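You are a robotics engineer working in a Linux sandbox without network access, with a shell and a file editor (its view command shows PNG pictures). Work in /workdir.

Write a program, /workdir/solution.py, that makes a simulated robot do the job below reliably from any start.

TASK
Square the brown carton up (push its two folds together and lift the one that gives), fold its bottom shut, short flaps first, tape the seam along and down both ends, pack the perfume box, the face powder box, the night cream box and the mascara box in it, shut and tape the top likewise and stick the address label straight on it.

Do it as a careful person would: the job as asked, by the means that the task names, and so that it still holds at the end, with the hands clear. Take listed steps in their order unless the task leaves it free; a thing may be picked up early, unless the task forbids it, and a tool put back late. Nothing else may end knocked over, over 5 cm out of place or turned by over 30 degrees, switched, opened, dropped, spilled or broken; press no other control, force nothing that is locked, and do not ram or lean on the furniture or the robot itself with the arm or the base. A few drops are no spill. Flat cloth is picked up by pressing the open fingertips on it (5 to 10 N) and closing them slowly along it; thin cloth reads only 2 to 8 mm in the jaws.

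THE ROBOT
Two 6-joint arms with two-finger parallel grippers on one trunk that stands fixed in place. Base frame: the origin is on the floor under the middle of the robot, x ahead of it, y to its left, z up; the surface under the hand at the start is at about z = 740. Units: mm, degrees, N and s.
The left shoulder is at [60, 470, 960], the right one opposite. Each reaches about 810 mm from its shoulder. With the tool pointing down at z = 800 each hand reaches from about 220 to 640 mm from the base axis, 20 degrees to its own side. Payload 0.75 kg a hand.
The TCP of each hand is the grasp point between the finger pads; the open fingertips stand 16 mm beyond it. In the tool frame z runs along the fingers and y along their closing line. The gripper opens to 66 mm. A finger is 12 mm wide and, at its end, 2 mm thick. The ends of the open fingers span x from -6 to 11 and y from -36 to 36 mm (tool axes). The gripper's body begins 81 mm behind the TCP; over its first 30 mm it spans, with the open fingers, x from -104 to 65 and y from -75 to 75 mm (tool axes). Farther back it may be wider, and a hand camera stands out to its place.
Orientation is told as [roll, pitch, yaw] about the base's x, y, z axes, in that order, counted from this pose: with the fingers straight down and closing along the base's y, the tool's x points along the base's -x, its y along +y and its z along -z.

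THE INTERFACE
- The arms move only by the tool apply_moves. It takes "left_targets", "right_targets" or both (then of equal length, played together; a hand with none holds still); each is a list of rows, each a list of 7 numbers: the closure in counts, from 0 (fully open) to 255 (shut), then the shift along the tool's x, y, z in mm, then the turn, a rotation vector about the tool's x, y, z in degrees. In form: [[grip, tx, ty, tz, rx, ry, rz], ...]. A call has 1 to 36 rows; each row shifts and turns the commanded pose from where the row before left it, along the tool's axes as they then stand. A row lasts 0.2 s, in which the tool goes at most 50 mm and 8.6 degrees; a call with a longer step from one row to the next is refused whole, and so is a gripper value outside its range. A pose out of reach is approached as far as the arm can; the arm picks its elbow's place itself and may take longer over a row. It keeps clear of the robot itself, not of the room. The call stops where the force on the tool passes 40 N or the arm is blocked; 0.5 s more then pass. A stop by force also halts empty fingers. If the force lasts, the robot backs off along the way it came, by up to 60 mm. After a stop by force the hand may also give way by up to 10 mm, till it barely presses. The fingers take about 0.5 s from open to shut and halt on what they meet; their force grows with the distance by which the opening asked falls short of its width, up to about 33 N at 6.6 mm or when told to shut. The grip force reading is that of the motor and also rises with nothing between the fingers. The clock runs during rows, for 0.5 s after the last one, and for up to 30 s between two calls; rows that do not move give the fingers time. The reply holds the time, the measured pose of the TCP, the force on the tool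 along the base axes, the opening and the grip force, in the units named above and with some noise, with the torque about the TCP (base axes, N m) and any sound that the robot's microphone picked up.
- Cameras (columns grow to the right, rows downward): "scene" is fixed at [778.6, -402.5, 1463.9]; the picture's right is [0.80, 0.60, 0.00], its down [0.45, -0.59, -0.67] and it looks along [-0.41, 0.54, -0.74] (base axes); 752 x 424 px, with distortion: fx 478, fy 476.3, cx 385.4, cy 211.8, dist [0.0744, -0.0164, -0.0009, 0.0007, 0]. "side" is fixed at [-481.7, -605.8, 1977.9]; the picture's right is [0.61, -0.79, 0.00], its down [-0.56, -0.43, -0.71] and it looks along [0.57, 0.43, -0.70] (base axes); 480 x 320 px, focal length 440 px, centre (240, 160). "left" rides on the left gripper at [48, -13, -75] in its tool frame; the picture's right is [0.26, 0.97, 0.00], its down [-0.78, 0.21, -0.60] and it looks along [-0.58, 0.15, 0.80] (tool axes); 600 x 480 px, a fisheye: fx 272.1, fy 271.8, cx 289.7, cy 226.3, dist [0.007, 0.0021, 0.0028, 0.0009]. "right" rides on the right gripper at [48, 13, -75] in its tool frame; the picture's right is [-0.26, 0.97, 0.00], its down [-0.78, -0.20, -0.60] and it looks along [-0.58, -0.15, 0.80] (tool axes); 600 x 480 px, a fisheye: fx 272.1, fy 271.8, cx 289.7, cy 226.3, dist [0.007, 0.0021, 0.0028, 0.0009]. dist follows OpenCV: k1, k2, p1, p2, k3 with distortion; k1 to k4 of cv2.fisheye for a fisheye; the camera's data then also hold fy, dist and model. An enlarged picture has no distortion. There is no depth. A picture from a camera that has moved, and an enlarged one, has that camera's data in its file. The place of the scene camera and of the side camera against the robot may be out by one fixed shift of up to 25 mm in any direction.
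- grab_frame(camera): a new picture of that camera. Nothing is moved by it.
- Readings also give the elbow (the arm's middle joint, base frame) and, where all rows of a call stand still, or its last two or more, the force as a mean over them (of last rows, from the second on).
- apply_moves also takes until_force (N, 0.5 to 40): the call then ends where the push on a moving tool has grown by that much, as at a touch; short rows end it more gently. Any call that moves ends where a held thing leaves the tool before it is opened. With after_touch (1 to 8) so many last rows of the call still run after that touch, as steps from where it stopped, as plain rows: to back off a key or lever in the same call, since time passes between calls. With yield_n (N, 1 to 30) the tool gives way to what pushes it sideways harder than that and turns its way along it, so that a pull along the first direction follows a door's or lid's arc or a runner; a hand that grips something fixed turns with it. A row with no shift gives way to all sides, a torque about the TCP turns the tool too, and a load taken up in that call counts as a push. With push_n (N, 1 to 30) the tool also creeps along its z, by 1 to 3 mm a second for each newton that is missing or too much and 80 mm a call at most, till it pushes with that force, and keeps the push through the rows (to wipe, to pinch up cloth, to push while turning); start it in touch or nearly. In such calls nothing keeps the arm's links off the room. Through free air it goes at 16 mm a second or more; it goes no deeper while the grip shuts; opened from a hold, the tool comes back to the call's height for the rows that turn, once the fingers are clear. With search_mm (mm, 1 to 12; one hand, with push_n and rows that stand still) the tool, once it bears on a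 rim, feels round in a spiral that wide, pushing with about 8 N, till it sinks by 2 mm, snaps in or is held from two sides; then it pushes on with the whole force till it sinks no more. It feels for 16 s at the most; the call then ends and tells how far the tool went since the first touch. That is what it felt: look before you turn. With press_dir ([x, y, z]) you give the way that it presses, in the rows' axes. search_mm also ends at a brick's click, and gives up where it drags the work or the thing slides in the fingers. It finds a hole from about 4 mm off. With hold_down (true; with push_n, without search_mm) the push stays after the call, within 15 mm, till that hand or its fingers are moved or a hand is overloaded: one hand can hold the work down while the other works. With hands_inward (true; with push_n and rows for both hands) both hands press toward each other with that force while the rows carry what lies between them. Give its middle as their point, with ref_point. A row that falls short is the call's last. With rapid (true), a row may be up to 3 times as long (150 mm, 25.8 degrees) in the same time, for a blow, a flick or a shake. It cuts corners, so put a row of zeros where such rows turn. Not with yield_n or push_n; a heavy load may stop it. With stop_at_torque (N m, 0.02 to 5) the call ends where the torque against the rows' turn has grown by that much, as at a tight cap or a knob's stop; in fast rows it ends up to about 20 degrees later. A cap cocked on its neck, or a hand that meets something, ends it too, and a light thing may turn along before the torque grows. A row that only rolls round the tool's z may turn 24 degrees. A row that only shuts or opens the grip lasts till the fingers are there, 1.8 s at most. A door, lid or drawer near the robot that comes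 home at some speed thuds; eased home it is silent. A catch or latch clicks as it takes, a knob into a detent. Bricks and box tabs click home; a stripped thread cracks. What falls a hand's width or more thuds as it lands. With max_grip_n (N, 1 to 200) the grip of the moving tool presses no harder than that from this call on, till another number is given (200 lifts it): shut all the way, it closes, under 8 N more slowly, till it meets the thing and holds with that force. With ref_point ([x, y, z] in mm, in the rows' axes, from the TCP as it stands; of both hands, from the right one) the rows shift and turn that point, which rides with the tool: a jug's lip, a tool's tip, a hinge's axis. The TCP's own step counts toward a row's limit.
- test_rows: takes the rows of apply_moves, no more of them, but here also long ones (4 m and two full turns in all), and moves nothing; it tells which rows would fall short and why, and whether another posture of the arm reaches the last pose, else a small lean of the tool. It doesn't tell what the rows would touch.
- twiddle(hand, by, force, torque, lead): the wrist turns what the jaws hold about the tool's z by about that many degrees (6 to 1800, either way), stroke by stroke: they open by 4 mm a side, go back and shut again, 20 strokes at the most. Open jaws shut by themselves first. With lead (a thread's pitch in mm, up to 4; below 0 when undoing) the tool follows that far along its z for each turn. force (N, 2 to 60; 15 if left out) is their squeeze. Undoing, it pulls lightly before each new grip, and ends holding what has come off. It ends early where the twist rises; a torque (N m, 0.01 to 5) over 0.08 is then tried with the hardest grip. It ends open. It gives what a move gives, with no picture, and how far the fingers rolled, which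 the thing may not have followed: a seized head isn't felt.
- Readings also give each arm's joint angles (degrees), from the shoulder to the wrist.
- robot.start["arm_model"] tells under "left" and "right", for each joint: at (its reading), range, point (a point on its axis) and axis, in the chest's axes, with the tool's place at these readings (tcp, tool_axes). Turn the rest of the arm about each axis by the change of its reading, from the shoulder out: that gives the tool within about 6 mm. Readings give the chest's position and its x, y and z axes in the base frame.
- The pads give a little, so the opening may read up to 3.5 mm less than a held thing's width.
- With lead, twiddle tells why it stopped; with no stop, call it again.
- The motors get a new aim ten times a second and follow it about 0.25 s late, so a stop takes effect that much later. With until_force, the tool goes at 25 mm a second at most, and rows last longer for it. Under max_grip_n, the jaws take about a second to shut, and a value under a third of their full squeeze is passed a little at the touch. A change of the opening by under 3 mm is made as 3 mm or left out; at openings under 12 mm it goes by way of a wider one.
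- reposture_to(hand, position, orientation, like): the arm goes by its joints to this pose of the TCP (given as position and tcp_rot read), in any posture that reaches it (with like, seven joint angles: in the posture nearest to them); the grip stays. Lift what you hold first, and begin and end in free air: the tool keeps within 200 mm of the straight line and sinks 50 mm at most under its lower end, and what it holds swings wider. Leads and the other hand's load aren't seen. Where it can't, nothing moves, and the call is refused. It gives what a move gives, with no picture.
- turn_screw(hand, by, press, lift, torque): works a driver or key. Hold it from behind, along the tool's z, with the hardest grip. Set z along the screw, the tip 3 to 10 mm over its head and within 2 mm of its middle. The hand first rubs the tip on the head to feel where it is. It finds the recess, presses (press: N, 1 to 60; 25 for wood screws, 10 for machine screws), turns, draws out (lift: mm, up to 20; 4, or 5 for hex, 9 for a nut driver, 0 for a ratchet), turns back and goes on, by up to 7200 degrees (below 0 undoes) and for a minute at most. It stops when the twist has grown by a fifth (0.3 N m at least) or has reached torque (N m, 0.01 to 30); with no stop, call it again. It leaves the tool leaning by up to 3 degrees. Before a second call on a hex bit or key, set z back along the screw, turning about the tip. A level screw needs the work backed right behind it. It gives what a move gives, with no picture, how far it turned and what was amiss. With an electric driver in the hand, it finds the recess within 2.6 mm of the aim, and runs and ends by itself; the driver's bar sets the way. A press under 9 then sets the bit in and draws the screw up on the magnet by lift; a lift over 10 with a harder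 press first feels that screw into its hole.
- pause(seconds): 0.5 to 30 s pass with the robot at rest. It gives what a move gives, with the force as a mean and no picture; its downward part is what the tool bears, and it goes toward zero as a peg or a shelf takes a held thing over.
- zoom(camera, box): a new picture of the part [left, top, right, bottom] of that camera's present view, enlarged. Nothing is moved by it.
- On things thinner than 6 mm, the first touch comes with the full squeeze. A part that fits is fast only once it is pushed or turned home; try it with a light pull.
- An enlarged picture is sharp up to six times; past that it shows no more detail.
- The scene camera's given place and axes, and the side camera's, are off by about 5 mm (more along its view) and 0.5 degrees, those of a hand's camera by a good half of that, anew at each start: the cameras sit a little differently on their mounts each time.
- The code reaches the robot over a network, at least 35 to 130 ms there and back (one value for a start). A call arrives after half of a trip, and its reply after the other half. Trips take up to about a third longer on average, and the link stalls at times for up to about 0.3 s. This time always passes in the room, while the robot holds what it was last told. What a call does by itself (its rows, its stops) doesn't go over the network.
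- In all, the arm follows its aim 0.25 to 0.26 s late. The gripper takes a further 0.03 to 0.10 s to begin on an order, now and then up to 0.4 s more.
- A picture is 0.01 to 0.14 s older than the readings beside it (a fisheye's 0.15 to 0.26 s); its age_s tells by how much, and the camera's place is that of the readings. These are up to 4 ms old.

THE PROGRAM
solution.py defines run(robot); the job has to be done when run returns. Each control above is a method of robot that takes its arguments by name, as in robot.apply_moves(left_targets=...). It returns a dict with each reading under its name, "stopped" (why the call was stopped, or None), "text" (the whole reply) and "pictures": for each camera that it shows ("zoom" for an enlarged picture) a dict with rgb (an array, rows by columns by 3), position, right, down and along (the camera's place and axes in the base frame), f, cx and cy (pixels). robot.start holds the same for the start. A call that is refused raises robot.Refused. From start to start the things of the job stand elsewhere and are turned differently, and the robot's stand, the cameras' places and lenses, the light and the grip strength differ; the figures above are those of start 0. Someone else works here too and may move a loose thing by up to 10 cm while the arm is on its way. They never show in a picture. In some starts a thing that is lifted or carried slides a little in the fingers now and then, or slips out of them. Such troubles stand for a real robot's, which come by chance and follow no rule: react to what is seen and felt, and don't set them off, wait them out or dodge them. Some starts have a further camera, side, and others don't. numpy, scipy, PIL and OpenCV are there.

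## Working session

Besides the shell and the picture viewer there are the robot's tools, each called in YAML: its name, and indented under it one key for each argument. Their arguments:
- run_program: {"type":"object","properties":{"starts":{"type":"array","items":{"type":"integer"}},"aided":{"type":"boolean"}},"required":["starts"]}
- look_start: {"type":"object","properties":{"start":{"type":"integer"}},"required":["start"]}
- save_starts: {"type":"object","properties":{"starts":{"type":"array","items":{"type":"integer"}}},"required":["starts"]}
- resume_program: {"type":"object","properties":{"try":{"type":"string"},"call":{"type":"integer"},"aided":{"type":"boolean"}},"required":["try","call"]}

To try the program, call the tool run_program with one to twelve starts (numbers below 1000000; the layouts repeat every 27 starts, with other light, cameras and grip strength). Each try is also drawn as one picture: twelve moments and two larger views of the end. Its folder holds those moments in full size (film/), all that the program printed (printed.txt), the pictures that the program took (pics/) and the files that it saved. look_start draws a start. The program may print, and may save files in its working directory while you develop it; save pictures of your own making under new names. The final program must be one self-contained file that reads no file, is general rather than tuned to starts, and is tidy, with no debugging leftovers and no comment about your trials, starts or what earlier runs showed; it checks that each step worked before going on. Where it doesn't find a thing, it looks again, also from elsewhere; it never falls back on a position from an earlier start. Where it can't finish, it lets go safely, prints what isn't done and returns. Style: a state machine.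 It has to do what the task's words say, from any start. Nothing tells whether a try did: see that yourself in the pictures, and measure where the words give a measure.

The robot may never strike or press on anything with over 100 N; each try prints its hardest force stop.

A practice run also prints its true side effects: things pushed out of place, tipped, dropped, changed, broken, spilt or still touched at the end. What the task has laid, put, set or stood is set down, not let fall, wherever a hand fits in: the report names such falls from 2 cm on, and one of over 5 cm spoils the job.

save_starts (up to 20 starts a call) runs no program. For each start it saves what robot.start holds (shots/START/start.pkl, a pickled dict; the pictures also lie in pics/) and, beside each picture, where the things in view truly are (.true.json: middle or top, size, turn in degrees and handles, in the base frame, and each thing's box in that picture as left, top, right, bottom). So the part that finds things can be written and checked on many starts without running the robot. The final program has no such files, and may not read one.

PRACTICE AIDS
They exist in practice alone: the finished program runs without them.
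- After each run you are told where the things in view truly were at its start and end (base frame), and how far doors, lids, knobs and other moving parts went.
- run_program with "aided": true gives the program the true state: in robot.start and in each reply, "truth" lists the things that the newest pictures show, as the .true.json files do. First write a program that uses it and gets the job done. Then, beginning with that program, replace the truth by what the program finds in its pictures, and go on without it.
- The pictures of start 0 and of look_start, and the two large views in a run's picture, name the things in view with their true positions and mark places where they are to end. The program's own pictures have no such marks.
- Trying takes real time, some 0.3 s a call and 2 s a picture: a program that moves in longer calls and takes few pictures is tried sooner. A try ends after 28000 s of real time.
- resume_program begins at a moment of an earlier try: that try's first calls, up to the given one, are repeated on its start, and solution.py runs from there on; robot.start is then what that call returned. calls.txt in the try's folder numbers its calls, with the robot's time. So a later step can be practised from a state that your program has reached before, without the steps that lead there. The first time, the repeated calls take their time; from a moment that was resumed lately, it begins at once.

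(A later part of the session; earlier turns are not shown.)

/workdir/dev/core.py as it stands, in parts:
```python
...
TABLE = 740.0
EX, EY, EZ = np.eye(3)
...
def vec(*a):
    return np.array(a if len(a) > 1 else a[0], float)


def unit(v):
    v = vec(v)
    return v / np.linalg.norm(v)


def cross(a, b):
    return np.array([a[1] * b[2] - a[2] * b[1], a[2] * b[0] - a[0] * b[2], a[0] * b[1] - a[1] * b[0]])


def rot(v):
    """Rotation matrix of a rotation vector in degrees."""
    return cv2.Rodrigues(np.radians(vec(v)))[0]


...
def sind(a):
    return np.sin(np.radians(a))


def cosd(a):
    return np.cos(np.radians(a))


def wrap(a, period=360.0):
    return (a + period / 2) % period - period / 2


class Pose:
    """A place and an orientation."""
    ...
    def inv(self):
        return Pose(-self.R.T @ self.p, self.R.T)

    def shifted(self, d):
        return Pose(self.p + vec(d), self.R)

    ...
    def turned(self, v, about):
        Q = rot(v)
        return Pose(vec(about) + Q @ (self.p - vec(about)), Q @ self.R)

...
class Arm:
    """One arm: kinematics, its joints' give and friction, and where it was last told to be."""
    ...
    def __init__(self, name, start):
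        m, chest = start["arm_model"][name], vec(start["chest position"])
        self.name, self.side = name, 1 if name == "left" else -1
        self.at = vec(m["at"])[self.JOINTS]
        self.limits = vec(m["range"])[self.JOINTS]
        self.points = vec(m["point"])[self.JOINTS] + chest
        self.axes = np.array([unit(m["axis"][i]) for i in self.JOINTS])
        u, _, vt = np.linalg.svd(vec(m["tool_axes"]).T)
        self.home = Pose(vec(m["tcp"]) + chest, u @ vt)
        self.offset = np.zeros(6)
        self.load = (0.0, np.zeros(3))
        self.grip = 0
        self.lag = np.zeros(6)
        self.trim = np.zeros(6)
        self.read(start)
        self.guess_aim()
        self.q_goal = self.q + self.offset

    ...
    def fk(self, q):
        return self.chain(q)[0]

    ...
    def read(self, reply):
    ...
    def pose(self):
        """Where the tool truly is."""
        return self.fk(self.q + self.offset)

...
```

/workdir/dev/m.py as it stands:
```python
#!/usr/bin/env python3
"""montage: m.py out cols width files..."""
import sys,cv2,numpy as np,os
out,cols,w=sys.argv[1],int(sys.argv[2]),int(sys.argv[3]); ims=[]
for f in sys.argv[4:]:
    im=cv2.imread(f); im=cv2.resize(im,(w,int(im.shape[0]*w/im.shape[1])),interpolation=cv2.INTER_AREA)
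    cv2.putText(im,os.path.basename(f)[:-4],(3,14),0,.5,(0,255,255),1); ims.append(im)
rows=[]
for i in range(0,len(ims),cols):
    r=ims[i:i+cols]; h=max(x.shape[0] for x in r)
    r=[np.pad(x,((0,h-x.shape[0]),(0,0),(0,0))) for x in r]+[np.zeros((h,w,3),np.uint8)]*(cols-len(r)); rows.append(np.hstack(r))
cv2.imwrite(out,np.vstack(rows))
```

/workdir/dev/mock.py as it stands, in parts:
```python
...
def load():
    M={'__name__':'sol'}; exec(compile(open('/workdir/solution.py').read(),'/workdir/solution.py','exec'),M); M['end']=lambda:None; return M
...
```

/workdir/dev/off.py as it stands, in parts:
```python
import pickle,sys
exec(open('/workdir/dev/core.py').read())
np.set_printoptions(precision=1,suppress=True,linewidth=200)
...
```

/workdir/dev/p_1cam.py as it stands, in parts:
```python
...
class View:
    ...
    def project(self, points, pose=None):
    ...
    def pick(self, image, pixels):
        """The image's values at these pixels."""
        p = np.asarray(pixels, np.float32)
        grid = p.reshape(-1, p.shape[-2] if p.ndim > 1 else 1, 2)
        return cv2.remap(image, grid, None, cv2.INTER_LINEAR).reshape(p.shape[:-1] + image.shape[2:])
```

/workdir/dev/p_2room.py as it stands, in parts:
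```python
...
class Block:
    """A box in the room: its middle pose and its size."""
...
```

run_program:
  starts: [1,4,26]
  aided: true

```text
start 1: the program ran to its end; ended at 202 s after 106 calls; force stops 0; side effects: none; picture: runs/072_start1/film.png
truly, at the start (base frame, mm): perfume box middle [323.0, 280.0, 757.0], turned 13.0 degrees; brown carton inside top [355.0, 105.0, 813.0], turned -90.0 degrees; face powder box middle [459.0, -317.0, 752.0], turned -10.0 degrees; night cream box middle [473.0, 291.0, 758.0], turned 164.0 degrees; mascara box middle [359.0, -225.0, 751.0], turned 175.0 degrees; address label middle [513.0, -240.0, 815.0], turned -90.0 degrees; brown carton left bottom flap middle [318.0, 135.0, 748.0], turned to 0.0 degrees (shut 90.0, open 0.0); brown carton front bottom flap middle [314.0, 105.0, 742.0], turned to 0.0 degrees (shut 90.0, open 0.0); brown carton left wall middle [395.0, 135.0, 748.0], turned to 2.0 degrees (shut 90.0, open 0.0); brown carton back bottom flap middle [314.0, -35.0, 751.0], turned to 0.0 degrees (shut 90.0, open 0.0); brown carton right bottom flap middle [318.0, -65.0, 744.0], turned to -0.0 degrees (shut 90.0, open 0.0); brown carton left top flap middle [472.0, 135.0, 748.0], turned to 0.0 degrees (shut 90.0, open 0.0); brown carton front top flap middle [476.0, 105.0, 742.0], turned to 0.0 degrees (shut 90.0, open 0.0); brown carton back wall middle [395.0, -35.0, 751.0], turned to 178.0 degrees (shut 90.0, open 0.0); brown carton right wall middle [395.0, -65.0, 744.0], turned to 2.0 degrees (shut 90.0, open 0.0); brown carton back top flap middle [476.0, -35.0, 751.0], turned to 0.0 degrees (shut 90.0, open 0.0)
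truly, at the end (base frame, mm): perfume box middle [323.0, 280.0, 757.0], turned 13.0 degrees; brown carton inside top [355.0, 105.0, 813.0], turned -90.0 degrees; face powder box middle [459.0, -317.0, 752.0], turned -10.0 degrees; night cream box middle [473.0, 291.0, 758.0], turned 164.0 degrees; mascara box middle [359.0, -225.0, 751.0], turned 175.0 degrees; address label middle [513.0, -240.0, 815.0], turned -90.0 degrees; pink sponge pack middle [405.0, -410.0, 785.0], turned -90.0 degrees; purple sponge pack middle [305.0, -410.0, 785.0], turned -90.0 degrees; red tape gun middle [424.0, 410.0, 769.0], turned 0.0 degrees; orange sponge pack middle [505.0, -410.0, 785.0], turned -90.0 degrees; hook rack sign middle [345.0, -625.0, 766.0], turned -90.0 degrees; hook rack base middle [465.0, -625.0, 751.0], turned -90.0 degrees; notched bar middle [280.0, -625.0, 749.0], turned -90.0 degrees
truly, parts that move: brown carton left bottom flap turns from 90 (shut) to 0 (open) degrees: 0 at the start, 0 to 0 on the way, 0 at the end; brown carton front bottom flap turns from 90 (shut) to 0 (open) degrees: 0 at the start, 0 to 0 on the way, 0 at the end; brown carton left wall turns from 90 (shut) to 0 (open) degrees: 2 at the start, 2 to 2 on the way, 2 at the end; brown carton back bottom flap turns from 90 (shut) to 0 (open) degrees: 0 at the start, 0 to 0 on the way, 0 at the end; brown carton right bottom flap turns from 90 (shut) to 0 (open) degrees: -0 at the start, -0 to -0 on the way, -0 at the end; brown carton left top flap turns from 90 (shut) to 0 (open) degrees: 0 at the start, 0 to 0 on the way, 0 at the end; brown carton front top flap turns from 90 (shut) to 0 (open) degrees: 0 at the start, 0 to 0 on the way, 0 at the end; brown carton back wall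 turns from 90 (shut) to 0 (open) degrees: 178 at the start, 178 to 178 on the way, 178 at the end
------------------------------------------------------------------------------------------------------------------------------------------------------------------------------------------------------------------------------------------------------------------------------------------------------------------------------------------------------------------------------------------------------------------------------------------------------------------------------------------------------------------------------------------------------------------------------------------------------------------------------------------------------------------------------------------------------------------------------------------------------------------------------------------------------------------------------------------------------------------------------------------------------------------------------------------------------------------------------------------------------------------------------------------------------------------------------------------------------------------------------------------------------------------------------------------------------------------------------------------------------------------------------------------------------------------------------------------------------------------------------------------------------------------------------------------------------------------------------------------------------------------------------------------------------------

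start 4: the program ran to its end; ended at 197 s after 104 calls; force stops 0; side effects: none; picture: runs/072_start4/film.png
truly, at the start (base frame, mm): perfume box middle [358.0, 291.0, 757.0], turned -156.0 degrees; brown carton inside top [301.0, 117.0, 813.0], turned -88.0 degrees; face powder box middle [517.0, -293.0, 752.0], turned -156.0 degrees; night cream box middle [558.0, 190.0, 758.0], turned 104.0 degrees; mascara box middle [417.0, -221.0, 751.0], turned -9.0 degrees; address label middle [500.0, -143.0, 815.0], turned -95.0 degrees; brown carton left wall middle [339.0, 149.0, 748.0], turned to 2.0 degrees (shut 90.0, open 0.0); brown carton left top flap middle [417.0, 151.0, 748.0], turned to 0.0 degrees (shut 90.0, open 0.0); brown carton front top flap middle [422.0, 121.0, 742.0], turned to 0.0 degrees (shut 90.0, open 0.0); brown carton left bottom flap middle [262.0, 146.0, 748.0], turned to 0.0 degrees (shut 90.0, open 0.0); brown carton right wall middle [346.0, -52.0, 744.0], turned to 2.0 degrees (shut 90.0, open 0.0); brown carton back wall middle [345.0, -21.0, 751.0], turned to 178.0 degrees (shut 90.0, open 0.0); brown carton front bottom flap middle [259.0, 116.0, 742.0], turned to 0.0 degrees (shut 90.0, open 0.0); brown carton back bottom flap middle [264.0, -24.0, 751.0], turned to 0.0 degrees (shut 90.0, open 0.0); brown carton back top flap middle [427.0, -18.0, 751.0], turned to 0.0 degrees (shut 90.0, open 0.0); label feeder middle [563.0, -149.0, 777.0], turned -95.0 degrees
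truly, at the end (base frame, mm): perfume box middle [358.0, 291.0, 757.0], turned -156.0 degrees; brown carton inside top [301.0, 117.0, 813.0], turned -88.0 degrees; face powder box middle [517.0, -293.0, 752.0], turned -156.0 degrees; night cream box middle [558.0, 190.0, 758.0], turned 104.0 degrees; mascara box middle [417.0, -221.0, 751.0], turned -9.0 degrees; address label middle [500.0, -143.0, 815.0], turned -95.0 degrees; pink sponge pack middle [405.0, -410.0, 785.0], turned -90.0 degrees; purple sponge pack middle [305.0, -410.0, 785.0], turned -90.0 degrees; red tape gun middle [449.0, 452.0, 769.0], turned -5.0 degrees; orange sponge pack middle [505.0, -410.0, 785.0], turned -90.0 degrees; hook rack sign middle [345.0, -625.0, 766.0], turned -90.0 degrees; hook rack base middle [465.0, -625.0, 751.0], turned -90.0 degrees; notched bar middle [280.0, -625.0, 749.0], turned -90.0 degrees
truly, parts that move: brown carton left wall turns from 90 (shut) to 0 (open) degrees: 2 at the start, 2 to 2 on the way, 2 at the end; brown carton left top flap turns from 90 (shut) to 0 (open) degrees: 0 at the start, 0 to 0 on the way, 0 at the end; brown carton front top flap turns from 90 (shut) to 0 (open) degrees: 0 at the start, 0 to 0 on the way, 0 at the end; brown carton left bottom flap turns from 90 (shut) to 0 (open) degrees: 0 at the start, 0 to 0 on the way, 0 at the end; brown carton right wall turns from 90 (shut) to 0 (open) degrees: 2 at the start, 2 to 2 on the way, 2 at the end; brown carton back wall turns from 90 (shut) to 0 (open) degrees: 178 at the start, 178 to 178 on the way, 178 at the end; brown carton front bottom flap turns from 90 (shut) to 0 (open) degrees: 0 at the start, 0 to 0 on the way, 0 at the end; brown carton back bottom flap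 turns from 90 (shut) to 0 (open) degrees: 0 at the start, 0 to 0 on the way, 0 at the end
------------------------------------------------------------------------------------------------------------------------------------------------------------------------------------------------------------------------------------------------------------------------------------------------------------------------------------------------------------------------------------------------------------------------------------------------------------------------------------------------------------------------------------------------------------------------------------------------------------------------------------------------------------------------------------------------------------------------------------------------------------------------------------------------------------------------------------------------------------------------------------------------------------------------------------------------------------------------------------------------------------------------------------------------------------------------------------------------------------------------------------------------------------------------------------------------------------------------------------------------------------------------------------------------------------------------------------------------------------------------------------------------------------------------------------------------------------------------------------------------------------------------------------------------------------

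start 26: the program ran to its end; ended at 219 s after 112 calls; force stops 0; side effects: none; picture: runs/072_start26/film.png
truly, at the start (base frame, mm): perfume box middle [461.0, 263.0, 757.0], turned -96.0 degrees; brown carton inside top [413.0, 66.0, 813.0], turned -83.0 degrees; face powder box middle [498.0, -229.0, 752.0], turned 112.0 degrees; night cream box middle [604.0, 256.0, 758.0], turned 77.0 degrees; mascara box middle [531.0, -327.0, 751.0], turned 47.0 degrees; address label middle [685.0, -270.0, 815.0], turned -99.0 degrees; brown carton left bottom flap middle [372.0, 91.0, 748.0], turned to 0.0 degrees (shut 90.0, open 0.0); brown carton front bottom flap middle [372.0, 61.0, 742.0], turned to 0.0 degrees (shut 90.0, open 0.0); brown carton back bottom flap middle [388.0, -78.0, 751.0], turned to 0.0 degrees (shut 90.0, open 0.0); brown carton right bottom flap middle [395.0, -107.0, 744.0], turned to -0.0 degrees (shut 90.0, open 0.0); brown carton left wall middle [449.0, 100.0, 748.0], turned to 2.0 degrees (shut 90.0, open 0.0); brown carton back wall middle [469.0, -69.0, 751.0], turned to 178.0 degrees (shut 90.0, open 0.0); brown carton right wall middle [472.0, -99.0, 744.0], turned to 2.0 degrees (shut 90.0, open 0.0); brown carton left top flap middle [526.0, 109.0, 748.0], turned to 0.0 degrees (shut 90.0, open 0.0); brown carton front top flap middle [534.0, 80.0, 742.0], turned to 0.0 degrees (shut 90.0, open 0.0); brown carton right top flap middle [549.0, -90.0, 744.0], turned to -0.0 degrees (shut 90.0, open 0.0)
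truly, at the end (base frame, mm): brown carton middle [453.0, 70.0, 742.0], turned -83.0 degrees; perfume box middle [461.0, 263.0, 757.0], turned -96.0 degrees; brown carton inside top [413.0, 66.0, 813.0], turned -83.0 degrees; face powder box middle [498.0, -229.0, 752.0], turned 112.0 degrees; night cream box middle [604.0, 256.0, 758.0], turned 77.0 degrees; mascara box middle [531.0, -327.0, 751.0], turned 47.0 degrees; address label middle [685.0, -270.0, 815.0], turned -99.0 degrees; purple sponge pack middle [455.0, -410.0, 785.0], turned -90.0 degrees; pink sponge pack middle [555.0, -410.0, 785.0], turned -90.0 degrees; hook rack sign middle [495.0, -625.0, 766.0], turned -90.0 degrees; notched bar middle [430.0, -625.0, 749.0], turned -90.0 degrees; red tape gun middle [619.0, 449.0, 769.0], turned 5.0 degrees
truly, parts that move: brown carton left bottom flap turns from 90 (shut) to 0 (open) degrees: 0 at the start, 0 to 0 on the way, 0 at the end; brown carton front bottom flap turns from 90 (shut) to 0 (open) degrees: 0 at the start, 0 to 0 on the way, 0 at the end; brown carton back bottom flap turns from 90 (shut) to 0 (open) degrees: 0 at the start, 0 to 0 on the way, 0 at the end; brown carton right bottom flap turns from 90 (shut) to 0 (open) degrees: -0 at the start, -0 to -0 on the way, -0 at the end; brown carton left wall turns from 90 (shut) to 0 (open) degrees: 2 at the start, 2 to 2 on the way, 2 at the end; brown carton back wall turns from 90 (shut) to 0 (open) degrees: 178 at the start, 178 to 178 on the way, 178 at the end; brown carton right wall turns from 90 (shut) to 0 (open) degrees: 2 at the start, 2 to 2 on the way, 2 at the end; brown carton left top flap turns from 90 (shut) to 0 (open) degrees: 0 at the start, 0 to 0 on the way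, 0 at the end
------------------------------------------------------------------------------------------------------------------------------------------------------------------------------------------------------------------------------------------------------------------------------------------------------------------------------------------------------------------------------------------------------------------------------------------------------------------------------------------------------------------------------------------------------------------------------------------------------------------------------------------------------------------------------------------------------------------------------------------------------------------------------------------------------------------------------------------------------------------------------------------------------------------------------------------------------------------------------------------------------------------------------------------------------------------------------------------------------------------------------------------------------------------------------------------------------------------------------------------------------------------------------------------------------------------------------------------------------------------------------------------------------------------------------------------------------------------------------------------------------------------------------------------------------------
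```

```bash
cd /workdir; for d in $(ls -dt runs/*/ | head -3); do echo $d; grep -v '^----' $d/printed.txt | cut -c1-200 | tail -5; done; d=$(ls -d runs/*_start4/ | tail -1); dev/m.py v/a.png 6 320 $(ls $d/pics/*_left.png | head -13 | tail -12)  $(ls $d/pics/*_right.png | head -13 | tail -12)
```

```text
runs/072_start26/
runs/072_start1/
runs/072_start4/
```

View /workdir/v/a.png

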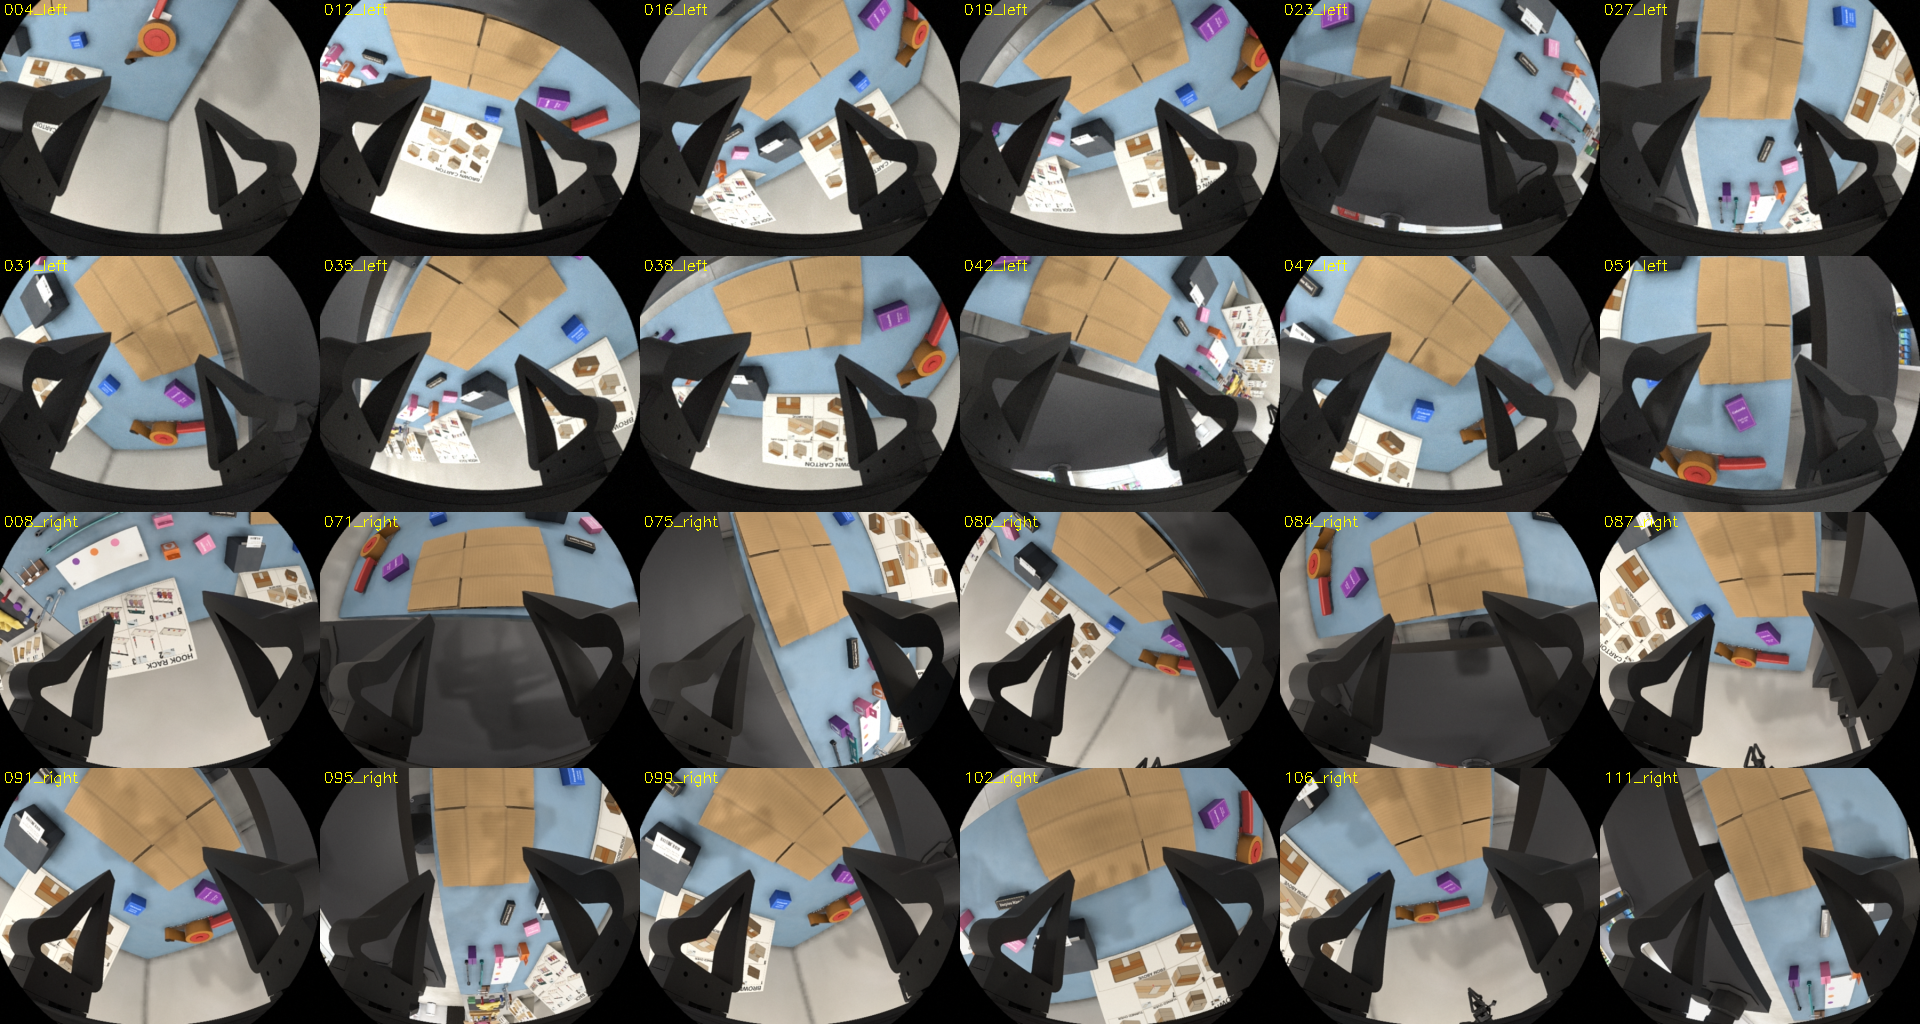

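```bash
cd /workdir; cat > /tmp/col.py <<'E'
import glob,json,cv2,numpy as np,collections
import matplotlib
E
python3 -c "import matplotlib" 2>&1; cat > /tmp/col.py <<'E'
import glob,json,cv2,numpy as np,collections
np.set_printoptions(precision=2,suppress=True,linewidth=200)
D=collections.defaultdict(list); TB=[]
fs=glob.glob('shots/*/pics/000_[lr]*.true.json')+glob.glob('runs/072*/pics/*_[lr]*.true.json')
for f in fs:
    im=cv2.imread(f.replace('.true.json','.png'))[...,::-1].astype(np.float32)
    l=np.log(cv2.blur(im,(3,3))+4); u=l[...,0]-l[...,2]; v=l[...,1]-(l[...,0]+l[...,2])/2; w=l.mean(-1); F=np.stack([u,v,w],-1)
    m=(u<-.15)&(u>-.7)&(abs(v-.05)<.12)&(w>4.3)
    if m.sum()<2000: continue
    t=np.median(F[m],0); TB.append(t); F=F-t
    D['table'].append(F[m][::97])
    for x in json.load(open(f))['things']:
        b=x.get('box') or x.get('box_px') or [v for k,v in x.items() if 'box' in k][0]
        n=x['name']
        if 'carton' in n and 'back wall' not in n: continue
        cx,cy,ww,hh=(b[0]+b[2])/2,(b[1]+b[3])/2,(b[2]-b[0])/5,(b[3]-b[1])/5
        p=F[int(cy-hh):int(cy+hh)+1,int(cx-ww):int(cx+ww)+1].reshape(-1,3)
        if len(p)>10: D[n].append(np.median(p,0)[None])
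print('table ref',np.percentile(TB,[0,5,50,95,100],axis=0).T)
for n,p in D.items():
    p=np.vstack(p); print('%-24s'%n,len(p),*np.percentile(p,[3,15,50,85,97],axis=0).T)
E
python3 /tmp/col.py
```

```text
Traceback (most recent call last):
  File "<string>", line 1, in <module>
    import matplotlib
ModuleNotFoundError: No module named 'matplotlib'Traceback (most recent call last):
  File "/tmp/col.py", line 13, in <module>
    b=x.get('box') or x.get('box_px') or [v for k,v in x.items() if 'box' in k][0]
                                         ~~~~~~~~~~~~~~~~~~~~~~~~~~~~~~~~~~~~~~^^^
IndexError: list index out of range
```

```bash
cd /workdir; python3 -c "
import json; d=json.load(open('shots/1/pics/000_left.true.json')); print({k:str(v)[:300] for k,v in d.items()})"
```

```text
{'time_s': '0.0', 'things': "[{'name': 'perfume box', 'centre': [323.0, 280.0, 757.0], 'size': [46.0, 80.0, 34.0], 'yaw': 13.0, 'tilt': 0, 'foot_top_z': [740.0, 774.0], 'box': [345, 99, 418, 148]}, {'name': 'brown carton inside', 'top': [355.0, 105.0, 813.0], 'size': [188.0, 128.0], 'yaw': -90.0}, {'name': 'face powder box', 'c"}
```

```bash
cd /workdir; sed -i "s/b=x.get('box') or.*/b=x.get('box')\n        if not b: continue/" /tmp/col.py; python3 /tmp/col.py
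```

```text
table ref [[-0.36 -0.31 -0.26 -0.22 -0.18]
 [-0.01  0.02  0.03  0.05  0.05]
 [ 4.88  4.91  5.05  5.22  5.29]]
table                    35143 [-0.04 -0.02 -0.    0.02  0.06] [-0.01 -0.01  0.    0.01  0.01] [-0.37 -0.14  0.    0.09  0.16]
perfume box              50 [-0.01  0.07  0.12  0.14  0.27] [-0.72 -0.68 -0.63 -0.51 -0.05] [-3.56 -0.85 -0.27 -0.13  0.04]
face powder box          47 [0.26 0.29 0.38 0.44 0.54] [-0.4  -0.31 -0.24 -0.07 -0.04] [-3.52 -3.43  0.25  0.36  0.4 ]
night cream box          41 [-0.99 -0.89 -0.71 -0.59 -0.51] [-0.12 -0.11 -0.1  -0.08 -0.07] [-1.16 -0.81 -0.24 -0.14 -0.05]
mascara box              42 [0.04 0.23 0.31 0.35 0.37] [-0.03 -0.02 -0.02 -0.01 -0.01] [-2.72 -0.64 -0.5  -0.37 -0.01]
brown carton back wall   45 [0.64 0.8  0.81 0.83 0.84] [0.01 0.04 0.04 0.04 0.05] [-0.76 -0.18 -0.09 -0.    0.04]
red tape gun             14 [0.1  0.28 0.49 1.19 1.22] [-0.49 -0.45 -0.03 -0.02  0.  ] [-1.26 -1.05 -0.85 -0.47 -0.37]
address label            33 [0.2  0.24 0.26 0.28 0.33] [-0.03 -0.03 -0.03 -0.02 -0.02] [-0.1   0.3   0.38  0.45  0.49]
label feeder             7 [0.13 0.13 0.19 0.22 0.27] [-0.03 -0.03 -0.03 -0.03 -0.03] [-1.44 -1.31 -0.44 -0.41 -0.34]
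hook rack sign           3 [-0.18 -0.15 -0.08 -0.04 -0.02] [0.03 0.04 0.08 0.11 0.12] [-0.54 -0.54 -0.51 -0.39 -0.35]
notched bar              3 [0.   0.01 0.02 0.02 0.02] [-0.01 -0.01 -0.01 -0.   -0.  ] [-0.18 -0.17 -0.13 -0.1  -0.1 ]
saddle hook              8 [0.24 0.25 0.48 0.53 0.57] [-0.05 -0.05 -0.04 -0.03 -0.03] [-1.07 -0.47 -0.39 -0.16 -0.03]
hook holder              2 [0.32 0.36 0.47 0.58 0.61] [-0.04 -0.04 -0.04 -0.04 -0.03] [-1.18 -1.11 -0.88 -0.66 -0.58]
hook rack base           3 [0.28 0.29 0.33 0.36 0.37] [-0.03 -0.03 -0.03 -0.02 -0.02] [0.09 0.2  0.53 0.54 0.54]
purple sponge pack       4 [0.02 0.05 0.08 0.19 0.25] [-0.51 -0.51 -0.5  -0.2  -0.01] [-3.25 -2.14 -0.39 -0.33 -0.33]
pink sponge pack         1 [0.5 0.5 0.5 0.5 0.5] [-0.41 -0.41 -0.41 -0.41 -0.41] [-0.41 -0.41 -0.41 -0.41 -0.41]
```

```bash
cd /workdir; cat > dev/p_3see.py <<'E'


# ---------------------------------------------------------------- seeing

ANY = (-9, 9)
COLOURS = {    # ranges of warmth, greenness and brightness, as logarithms against the table's
    "table": ((-0.11, 0.11), (-0.05, 0.05), (-0.9, 0.35)),
    "card": ((0.55, 1.6), (-0.1, 0.2), (-1.6, 9)),
    "purple": ((-0.15, 0.33), (-9, -0.25), (-2, 9)),
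    "pink": ((0.25, 0.75), (-0.55, -0.08), (-0.8, 9)),
    "blue": ((-9, -0.25), (-0.25, 0.02), (-2, 9)),
    "grey": ((0.11, 0.5), (-0.1, 0.06), ANY),
    "white": ((0.13, 0.45), (-0.08, 0.05), (0.1, 9)),
    "red": ((0.75, 9), (-9, -0.22), (-2, 9)),
    "orange": ((1.02, 9), (-0.2, 0.4), (-1.6, 9))}
CORNERS = vec([(x, y, z) for x in (-0.5, 0.5) for y in (-0.5, 0.5) for z in (-0.5, 0.5)])
EDGES = np.array([(i, i | bit) for i in range(8) for bit in (1, 2, 4) if not i & bit])


def corners(blocks):
    return np.vstack([b.pose @ (CORNERS * b.size) for b in blocks])


def hits(blocks, eye, points):
    """Which of the rays from the eye through these points meet a block."""
    met = np.zeros(len(points), bool)
    for b in blocks:
        start, way = (eye - b.pose.p) @ b.pose.R, (points - eye) @ b.pose.R + 1e-9
        t = (b.size / 2 * vec(-1, 1)[:, None, None] - start) / way
        met |= np.maximum(t.min(0).max(1), 0) < t.max(0).min(1)
    return met


class Sight(View):
    """A hand camera's picture, sorted by colour; its place follows the arm's calibration."""

    def __init__(self, picture, arm):
        super().__init__(picture)
        self.arm, self.q, self.mount = arm, arm.q, arm.reading.inv() @ self.pose
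        self.rgb = cv2.GaussianBlur(self.rgb.astype(np.float32), (0, 0), 0.7)
        tone = np.log(self.rgb + 4) @ np.float32([[1, -0.5, 1 / 3], [0, 1, 1 / 3], [-1, -0.5, 1 / 3]])
        bluish = cv2.inRange(tone, (-0.5, -0.04, 4.3), (-0.13, 0.09, 5.6)) > 0
        if bluish.mean() > 0.02:
            arm.table_tone = np.median(tone[bluish], 0)
        self.tone = tone - arm.table_tone.astype(np.float32)
        self.masks = {}
        self.place()

    def place(self):
        mount = self.mount.turned(self.arm.skew[3:], self.mount.p).shifted(self.arm.skew[:3])
        self.pose = self.arm.fk(self.q + self.arm.offset) @ mount

    def mask(self, colour):
        """1 where the picture has this colour; "thing" is all but the table."""
        if colour not in self.masks:
            low, high = zip(*COLOURS["table" if colour == "thing" else colour])
            mask = np.float32(cv2.inRange(self.tone, low, high) > 0)
            self.masks[colour] = 1 - mask if colour == "thing" else mask
        return self.masks[colour]

    def shows(self, colour, points):
        return self.pick(self.mask(colour), self.project(points))

    def rim(self, blocks, pitch):
        """Points on the blocks' outline as seen from here: (corner, corner, share) and the outward directions."""
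        c = corners(blocks)
        ends = (EDGES + 8 * np.arange(len(blocks))[:, None, None]).reshape(-1, 2)
        counts = (np.linalg.norm(c[ends[:, 0]] - c[ends[:, 1]], axis=1) / pitch).astype(int)
        a, b = np.repeat(ends, counts, axis=0).T
        t = np.concatenate([(np.arange(n) + 0.5) / max(n, 1) for n in counts])[:, None]
        points = c[a] + t * (c[b] - c[a])
        side = np.cross(c[b] - c[a], points - self.pose.p)
        side /= np.linalg.norm(side, axis=1, keepdims=True) + 1e-9
        met = [hits(blocks, self.pose.p, points + d * side) for d in (-0.2, 0.2)]
        keep = met[0] != met[1]
        keep[keep] = ~hits(blocks, self.pose.p, points[keep] + (5 * np.where(met[0], 1, -1)[:, None] * side)[keep])
        return a[keep], b[keep], t[keep], (np.where(met[0], 1, -1)[:, None] * side)[keep]


class Match:
    """The edges that a picture shows near the outline of some blocks."""

    def __init__(self, sight, blocks, colour, reach, pitch=5.0, behind="table"):
        a, b, t, outward = sight.rim(blocks, pitch)
        c = corners(blocks)
        points = c[a] + t * (c[b] - c[a])
        self.sight, self.doubts = sight, 0
        self.a, self.b, self.t, self.pixels, self.normals = a[:0], b[:0], t[:0], np.zeros((0, 2)), np.zeros((0, 2))
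        if not len(a):
            return
        pixels = sight.project(points)
        per_mm = sight.project(points + outward) - pixels
        along = sight.project(points + 1e-3 * (c[b] - c[a])) - pixels
        normal = along[:, ::-1] * (1, -1) / (np.linalg.norm(along, axis=1, keepdims=True) + 1e-12)
        scale = np.sum(per_mm * normal, 1, keepdims=True)
        normal, scale = normal * np.sign(scale), np.abs(scale) + 1e-6
        steps = np.linspace(-1, 1, 41)
        line = pixels[:, None] + (np.maximum(reach * scale, 2.5) * steps)[..., None] * normal[:, None]

        def beside(image, px):
            return sight.pick(image, line + px * normal[:, None])

        inside, outside = beside(sight.mask(colour), -2.5), beside(sight.mask(behind), 3)
        step = np.linalg.norm(beside(sight.rgb, -1) - beside(sight.rgb, 1), axis=-1)
        strength = step * (inside > 0.5) * (outside > 0.5) * (1 - 0.5 * steps ** 2)
        best = strength.argmax(1)
        near = step ** 4 * (np.abs(line - line[np.arange(len(a)), best][:, None]).max(-1) < 1.6) + 1e-9
        size = sight.rgb.shape[1::-1]
        seen = np.all((line[:, [0, -1]] > 4) & (line[:, [0, -1]] < vec(size) - 4), axis=(1, 2))
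        found = seen & (strength.max(1) > 12)
        self.doubts = np.sum(seen & ~found & (beside(sight.mask(behind), -3)[:, 20] > 0.5))
        if colour != "thing":
            self.doubts += np.sum(seen & ~found & (beside(sight.mask(colour), 3)[:, 20] > 0.5))
        self.a, self.b, self.t = a[found], b[found], t[found]
        self.pixels = (np.sum(line * near[..., None], 1) / near.sum(1, keepdims=True))[found]
        self.normals = (normal / scale)[found]

    def misses(self, c):
        """How far, in mm, the outline of blocks with these corners lies outside the edges found."""
        return np.sum((self.sight.project(c[self.a] + self.t * (c[self.b] - c[self.a])) - self.pixels) * self.normals, 1)


def softened(misses, scale):
    """Residuals in which what lies far off counts little."""
    return np.sign(misses) * scale * np.sqrt(np.log1p((misses / scale) ** 2))


def fit(sights, shape, guess, spread, colour, reaches=(10, 6, 3), pitch=5.0, behind="table"):
    """Fit the numbers of shape(numbers), a list of blocks, to the pictures.

    Returns them, the share of the visible outline that agrees, and their standard errors."""
    x, guess, spread = vec(guess), vec(guess), vec(spread)
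    for reach in reaches:
        matches = [Match(s, shape(x), colour, reach, pitch, behind) for s in sights]

        def residuals(x):
            c = corners(shape(x))
            return np.concatenate([softened(m.misses(c), reach / 3) / 3 for m in matches] + [(x - guess) / spread])

        result = least_squares(residuals, x, x_scale=spread, diff_step=None, max_nfev=8, xtol=1e-4, ftol=1e-3)
        x = result.x
    misses = np.abs(np.concatenate([m.misses(corners(shape(x))) for m in matches]))
    share = np.sum(misses < 2.2) / (len(misses) + sum(m.doubts for m in matches) + 3)
    return x, share, np.sqrt(np.diag(np.linalg.inv(result.jac.T @ result.jac)))


def scan(score, origin, pitch, size, yaws=range(0, 180, 6), ring=10.0):
    """The best place (x, y, yaw) and its worth for a rectangle on a map that is high inside it and low round it."""
    n = int(np.hypot(*size) / 2 / pitch + ring / pitch) + 1
    grid = np.stack(np.meshgrid(*[np.arange(-n, n + 1) * pitch] * 2, indexing="ij"), -1)
    best = (-np.inf, None)
    for yaw in yaws:
        out = (np.abs(grid @ rot(yaw * EZ)[:2, :2]) - vec(size) / 2).max(-1)
        inner, band = out < 0, (out > 2) & (out < 2 + ring)
        worth = cv2.filter2D(score, -1, np.float32(inner / inner.sum() - 0.5 * band / band.sum()), borderType=cv2.BORDER_CONSTANT)
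        at = np.unravel_index(worth.argmax(), worth.shape)
        if worth[at] > best[0]:
            best = worth[at], vec(*(vec(origin[:2]) + pitch * vec(at)), yaw)
    return best[1], best[0]


def level(origin, extent, pitch, z):
    """A level grid of points."""
    x, y = np.meshgrid(*[o + np.arange(0, e, pitch) for o, e in zip(origin, extent)], indexing="ij")
    return np.stack([x, y, np.full_like(x, z)], -1)


def lying(x, z=TABLE):
    """The pose of (x, y, yaw) at this height."""
    return Pose((x[0], x[1], z), rot(x[2] * EZ))


# ---------------------------------------------------------------- the carton

LENGTH, WIDTH, FLAP, CARD = 200.0, 140.0, 70.0, 4.0
LONG_HINGE, SHORT_HINGE = 46.0, 42.0      # from the middle of a wall to the hinges of its flaps


def carton_blocks(pose, shear=90.0, up=(0, 0, 0, 0), down=(0, 0, 0, 0)):
    """The walls and flaps of the carton; its x runs along the long walls and its z along the tube.

    The flaps' angles go round it: right (-y), far (+x), left, near."""
    slant = vec(-cosd(shear), sind(shear), 0) * WIDTH / 2
    hinges = [-EX * LENGTH / 2 - slant, EX * LENGTH / 2 - slant, EX * LENGTH / 2 + slant, -EX * LENGTH / 2 + slant]
    blocks = []
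    for i, (a, b) in enumerate(zip(hinges, hinges[1:] + hinges[:1])):
        along, length, half = unit(b - a), (LENGTH, WIDTH)[i % 2], (LONG_HINGE, SHORT_HINGE)[i % 2]
        wall = pose @ Pose((a + b) / 2, np.stack([along, cross(EZ, along), EZ], 1))
        blocks.append(Block(wall @ Pose((0, -1.7, 0)), (length + EXT, CARD, 2 * half)))
        for end, angle in ((1, up[i]), (-1, down[i])):
            flap = wall @ Pose((0, 0, end * half), rot(-end * angle * EX))
            blocks.append(Block(flap @ Pose((0, -1.7, end * FLAP / 2)), (length - SLIT, CARD, FLAP)))
    return blocks


EXT, SLIT = 0.0, 6.0
FLAT = Pose((0, 0, 6.1), np.array([[0.0, 0, 1], [1, 0, 0], [0, 1, 0]]))


def flat_carton(pose):
    """The flat carton; the pose's y runs from fold to fold, toward the short upper wall."""
    return carton_blocks(pose @ FLAT, 2.0)
E
python3 - <<'E'
s=open('/workdir/dev/core.py').read()
s=s.replace("        self.offset = np.zeros(6)\n","        self.offset = np.zeros(6)    # true joint angles less those read\n        self.skew = np.zeros(6)      # how the camera sits off its given place\n        self.table_tone = vec(-0.26, 0.03, 5.05)\n")
open('/workdir/dev/core.py','w').write(s)
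E
cat > dev/calib.py <<'E'
import pickle,sys,glob,time,json
exec(open('/workdir/dev/core.py').read())
for f in sorted(glob.glob('/workdir/dev/p_*.py')): exec(open(f).read())
np.set_printoptions(precision=2,suppress=True,linewidth=200)
def loadcal(s,run='072'):
    d=pickle.load(open('/workdir/runs/%s_start%d/cal.pkl'%(run,s),'rb')); A={k:Arm(k,d['start']) for k in('left','right')}; S=[]; T={}
    for v in d['views']:
        a=A[v['arm']]; a.q=v['q']; a.reading=Pose(*v['reading']); x=Sight(v['pic'],a); x.v=v; S.append(x)
        for t in v['truth']: T[t['name']]=t
    return A,S,T
def trueflat(T):
    c=(vec(T['brown carton left wall']['centre'])+vec(T['brown carton right wall']['centre']))/2; d=vec(T['brown carton left wall']['pivot'])-T['brown carton back wall']['pivot']
    ax=vec(T['brown carton left wall']['centre'])-T['brown carton right wall']['centre']
    return vec(c[0],c[1],np.degrees(np.arctan2(ax[1],ax[0]))-90)
def pose6(x): return Pose((x[0],x[1],TABLE+x[3]),rot(x[2]*EZ)@rot((x[4],x[5],0)))
def overlay(s,blocks,m=None,k=2):
    im=cv2.resize(np.uint8(s.rgb[...,::-1]),None,fx=k,fy=k,interpolation=cv2.INTER_CUBIC); a,b,t,_=s.rim(blocks,3); c=corners(blocks)
    for p in s.project(c[a]+t*(c[b]-c[a])): cv2.circle(im,tuple(np.int32((p+.5)*k-.5)),1,(0,0,255),-1)
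    if m is not None:
        for p in m.pixels: cv2.circle(im,tuple(np.int32((p+.5)*k-.5)),1,(0,255,0),-1)
    return im
E
cat > /tmp/c1.py <<'E'
exec(open('/workdir/dev/calib.py').read())
A,S,T=loadcal(4); print(trueflat(T)); ims=[]
for s in S[2:]:
    t=time.time(); O=(100,-400); G=level(O,(700,900),6.,TABLE+8)
    x,w=scan(s.shows('card',G)-s.shows('table',G),O,6.,(230,340),ring=25)
    x[2]=wrap(x[2],180)
    y,share,err=fit([s],lambda x:flat_carton(pose6(x)),np.r_[x,0,0,0],(20,20,8,15,4,4),'card',(20,12,6,3))
    print(s.arm.name[0],x,round(w,2),y,round(share,2),err,round(time.time()-t,2))
    B=flat_carton(pose6(y)); ims.append(overlay(s,B,Match(s,B,'card',3))[:520,150:1050])
cv2.imwrite('v/a.png',np.vstack([np.hstack(ims[1:3]),np.hstack(ims[19:21])]))
E
python3 /tmp/c1.py
```

```text
[342.5   48.5    1.99]
l [370.  38.   0.] 1.16 [355.43  40.32   0.07   1.16   0.52  -2.63] 0.96 [0.91 0.8  0.35 0.55 0.35 0.28] 0.11
l [364.  50.   0.] 1.13 [357.43  51.76   0.86  -0.95   1.03  -2.2 ] 0.98 [0.7  1.27 0.47 1.02 0.53 0.57] 0.11
l [358.  56.   0.] 1.16 [354.74  53.15   0.69  -4.99   1.33  -2.23] 0.98 [0.64 1.05 0.39 0.81 0.56 0.54] 0.11
l [364.  56.   0.] 1.16 [360.17  57.03   1.42  -3.28   1.15  -2.44] 0.98 [0.53 1.02 0.21 0.72 0.77 0.81] 0.1
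l [358.  62.   0.] 1.02 [354.69  59.77   1.57  -3.4    1.23  -1.51] 0.98 [0.63 1.47 0.39 1.44 0.78 1.18] 0.11
l [358.  50.   0.] 1.15 [355.76  50.52   0.92  -5.01   1.52  -3.1 ] 0.99 [0.32 1.03 0.24 1.13 0.48 0.72] 0.11
l [352.  56.   0.] 1.02 [350.13  52.61   0.48  -8.08   2.    -2.  ] 0.97 [0.68 1.32 0.43 1.52 0.55 1.  ] 0.11
l [352.  56.   0.] 1.23 [353.06  53.51   0.82  -7.14   1.55  -2.4 ] 0.99 [0.45 0.68 0.27 0.78 0.5  0.43] 0.11
l [358.  62.   0.] 1.1 [356.34  55.86   0.99  -7.13   2.33  -2.42] 0.98 [0.56 0.91 0.24 1.59 0.88 0.64] 0.11
l [352.  56.   0.] 1.08 [350.35  55.76   1.59  -9.01   1.58  -2.04] 0.98 [0.74 1.25 0.31 0.83 0.77 0.69] 0.11
l [352.  56.   0.] 1.03 [344.35  55.89   0.7  -14.1    2.71  -1.65] 0.95 [0.75 0.78 0.2  2.15 0.55 1.78] 0.11
l [340.  68.   0.] 1.04 [339.35  55.9    0.9  -15.52   1.89  -1.03] 0.93 [0.28 2.65 0.15 2.78 1.99 0.63] 0.12
l [340.  74.   0.] 0.86 [340.58  56.12   0.11 -18.89   1.74  -1.03] 0.9 [0.77 2.7  0.39 6.06 2.93 0.94] 0.12
l [340.  50.   0.] 1.05 [337.32  49.74   0.04 -13.13   2.11  -0.89] 0.98 [0.69 0.55 0.19 0.84 0.29 0.95] 0.11
l [340.  74.   0.] 1.03 [336.61  55.29   0.35 -12.82   3.88  -0.64] 0.99 [0.58 0.25 0.18 6.85 2.33 0.63] 0.12
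r [364.  62.   6.] 1.19 [343.28  60.68   5.03  10.04  -0.67  -2.3 ] 0.99 [0.68 0.72 0.33 0.7  0.39 0.3 ] 0.11
r [352.  56.   6.] 1.11 [343.97  59.02   5.59   5.15  -0.25  -3.28] 0.91 [2.67 1.59 0.37 5.26 0.68 1.84] 0.11
r [364.  50.  12.] 1.03 [344.56  58.52   4.22   5.22  -1.19  -2.23] 0.97 [1.21 1.83 0.77 1.07 0.53 0.43] 0.12
r [358.  50.   6.] 1.16 [349.5   52.26   4.27   6.14  -1.31  -2.6 ] 0.98 [0.51 1.14 0.28 1.28 0.88 0.53] 0.12
r [352.  44.   6.] 1.03 [346.64  47.27   4.14   1.97  -1.56  -2.37] 0.97 [0.53 2.91 0.46 1.31 0.68 0.67] 0.12
r [352.  44.   6.] 1.1 [348.46  48.83   3.73   0.29  -1.69  -1.8 ] 0.98 [0.93 1.31 0.39 1.09 0.67 0.9 ] 0.11
r [358.  44.   6.] 1.05 [353.87  52.     3.43   1.7   -0.94  -1.62] 0.98 [0.57 1.16 0.25 1.11 0.65 0.97] 0.13
r [352.  38.   6.] 1.12 [346.46  46.19   4.02  -2.52  -1.98  -2.04] 0.98 [0.79 0.87 0.34 0.99 0.55 0.6 ] 0.13
r [346.  44.   6.] 1.11 [347.54  48.31   3.87  -3.47  -1.4   -1.88] 0.98 [0.65 0.82 0.27 0.59 0.44 0.69] 0.12
r [346.  32.   6.] 0.97 [345.78  42.79   4.02  -4.29  -1.93  -2.27] 0.98 [0.61 1.99 0.26 0.88 0.54 0.57] 0.12
r [352.  44.   6.] 0.96 [351.79  47.55   3.91  -2.85  -1.3   -2.97] 0.97 [0.91 1.11 0.33 1.75 0.63 1.58] 0.12
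r [352.  38.   6.] 1.21 [347.7   45.5    3.87  -4.67  -1.61  -1.85] 0.98 [0.44 0.58 0.19 0.72 0.35 0.6 ] 0.12
r [346.  26.   6.] 1.06 [343.85  43.09   3.89  -6.95  -2.68  -2.25] 0.98 [0.53 0.87 0.26 0.88 0.35 0.51] 0.12
r [340.  20.   6.] 1.02 [336.9   44.53   4.24  -7.64  -2.58  -2.03] 0.98 [0.76 0.88 0.33 0.91 0.32 0.46] 0.12
r [346.  32.   6.] 1.0 [342.72  44.77   4.38  -6.46  -1.56  -2.32] 0.98 [0.73 0.65 0.31 0.75 0.26 0.56] 0.13
```

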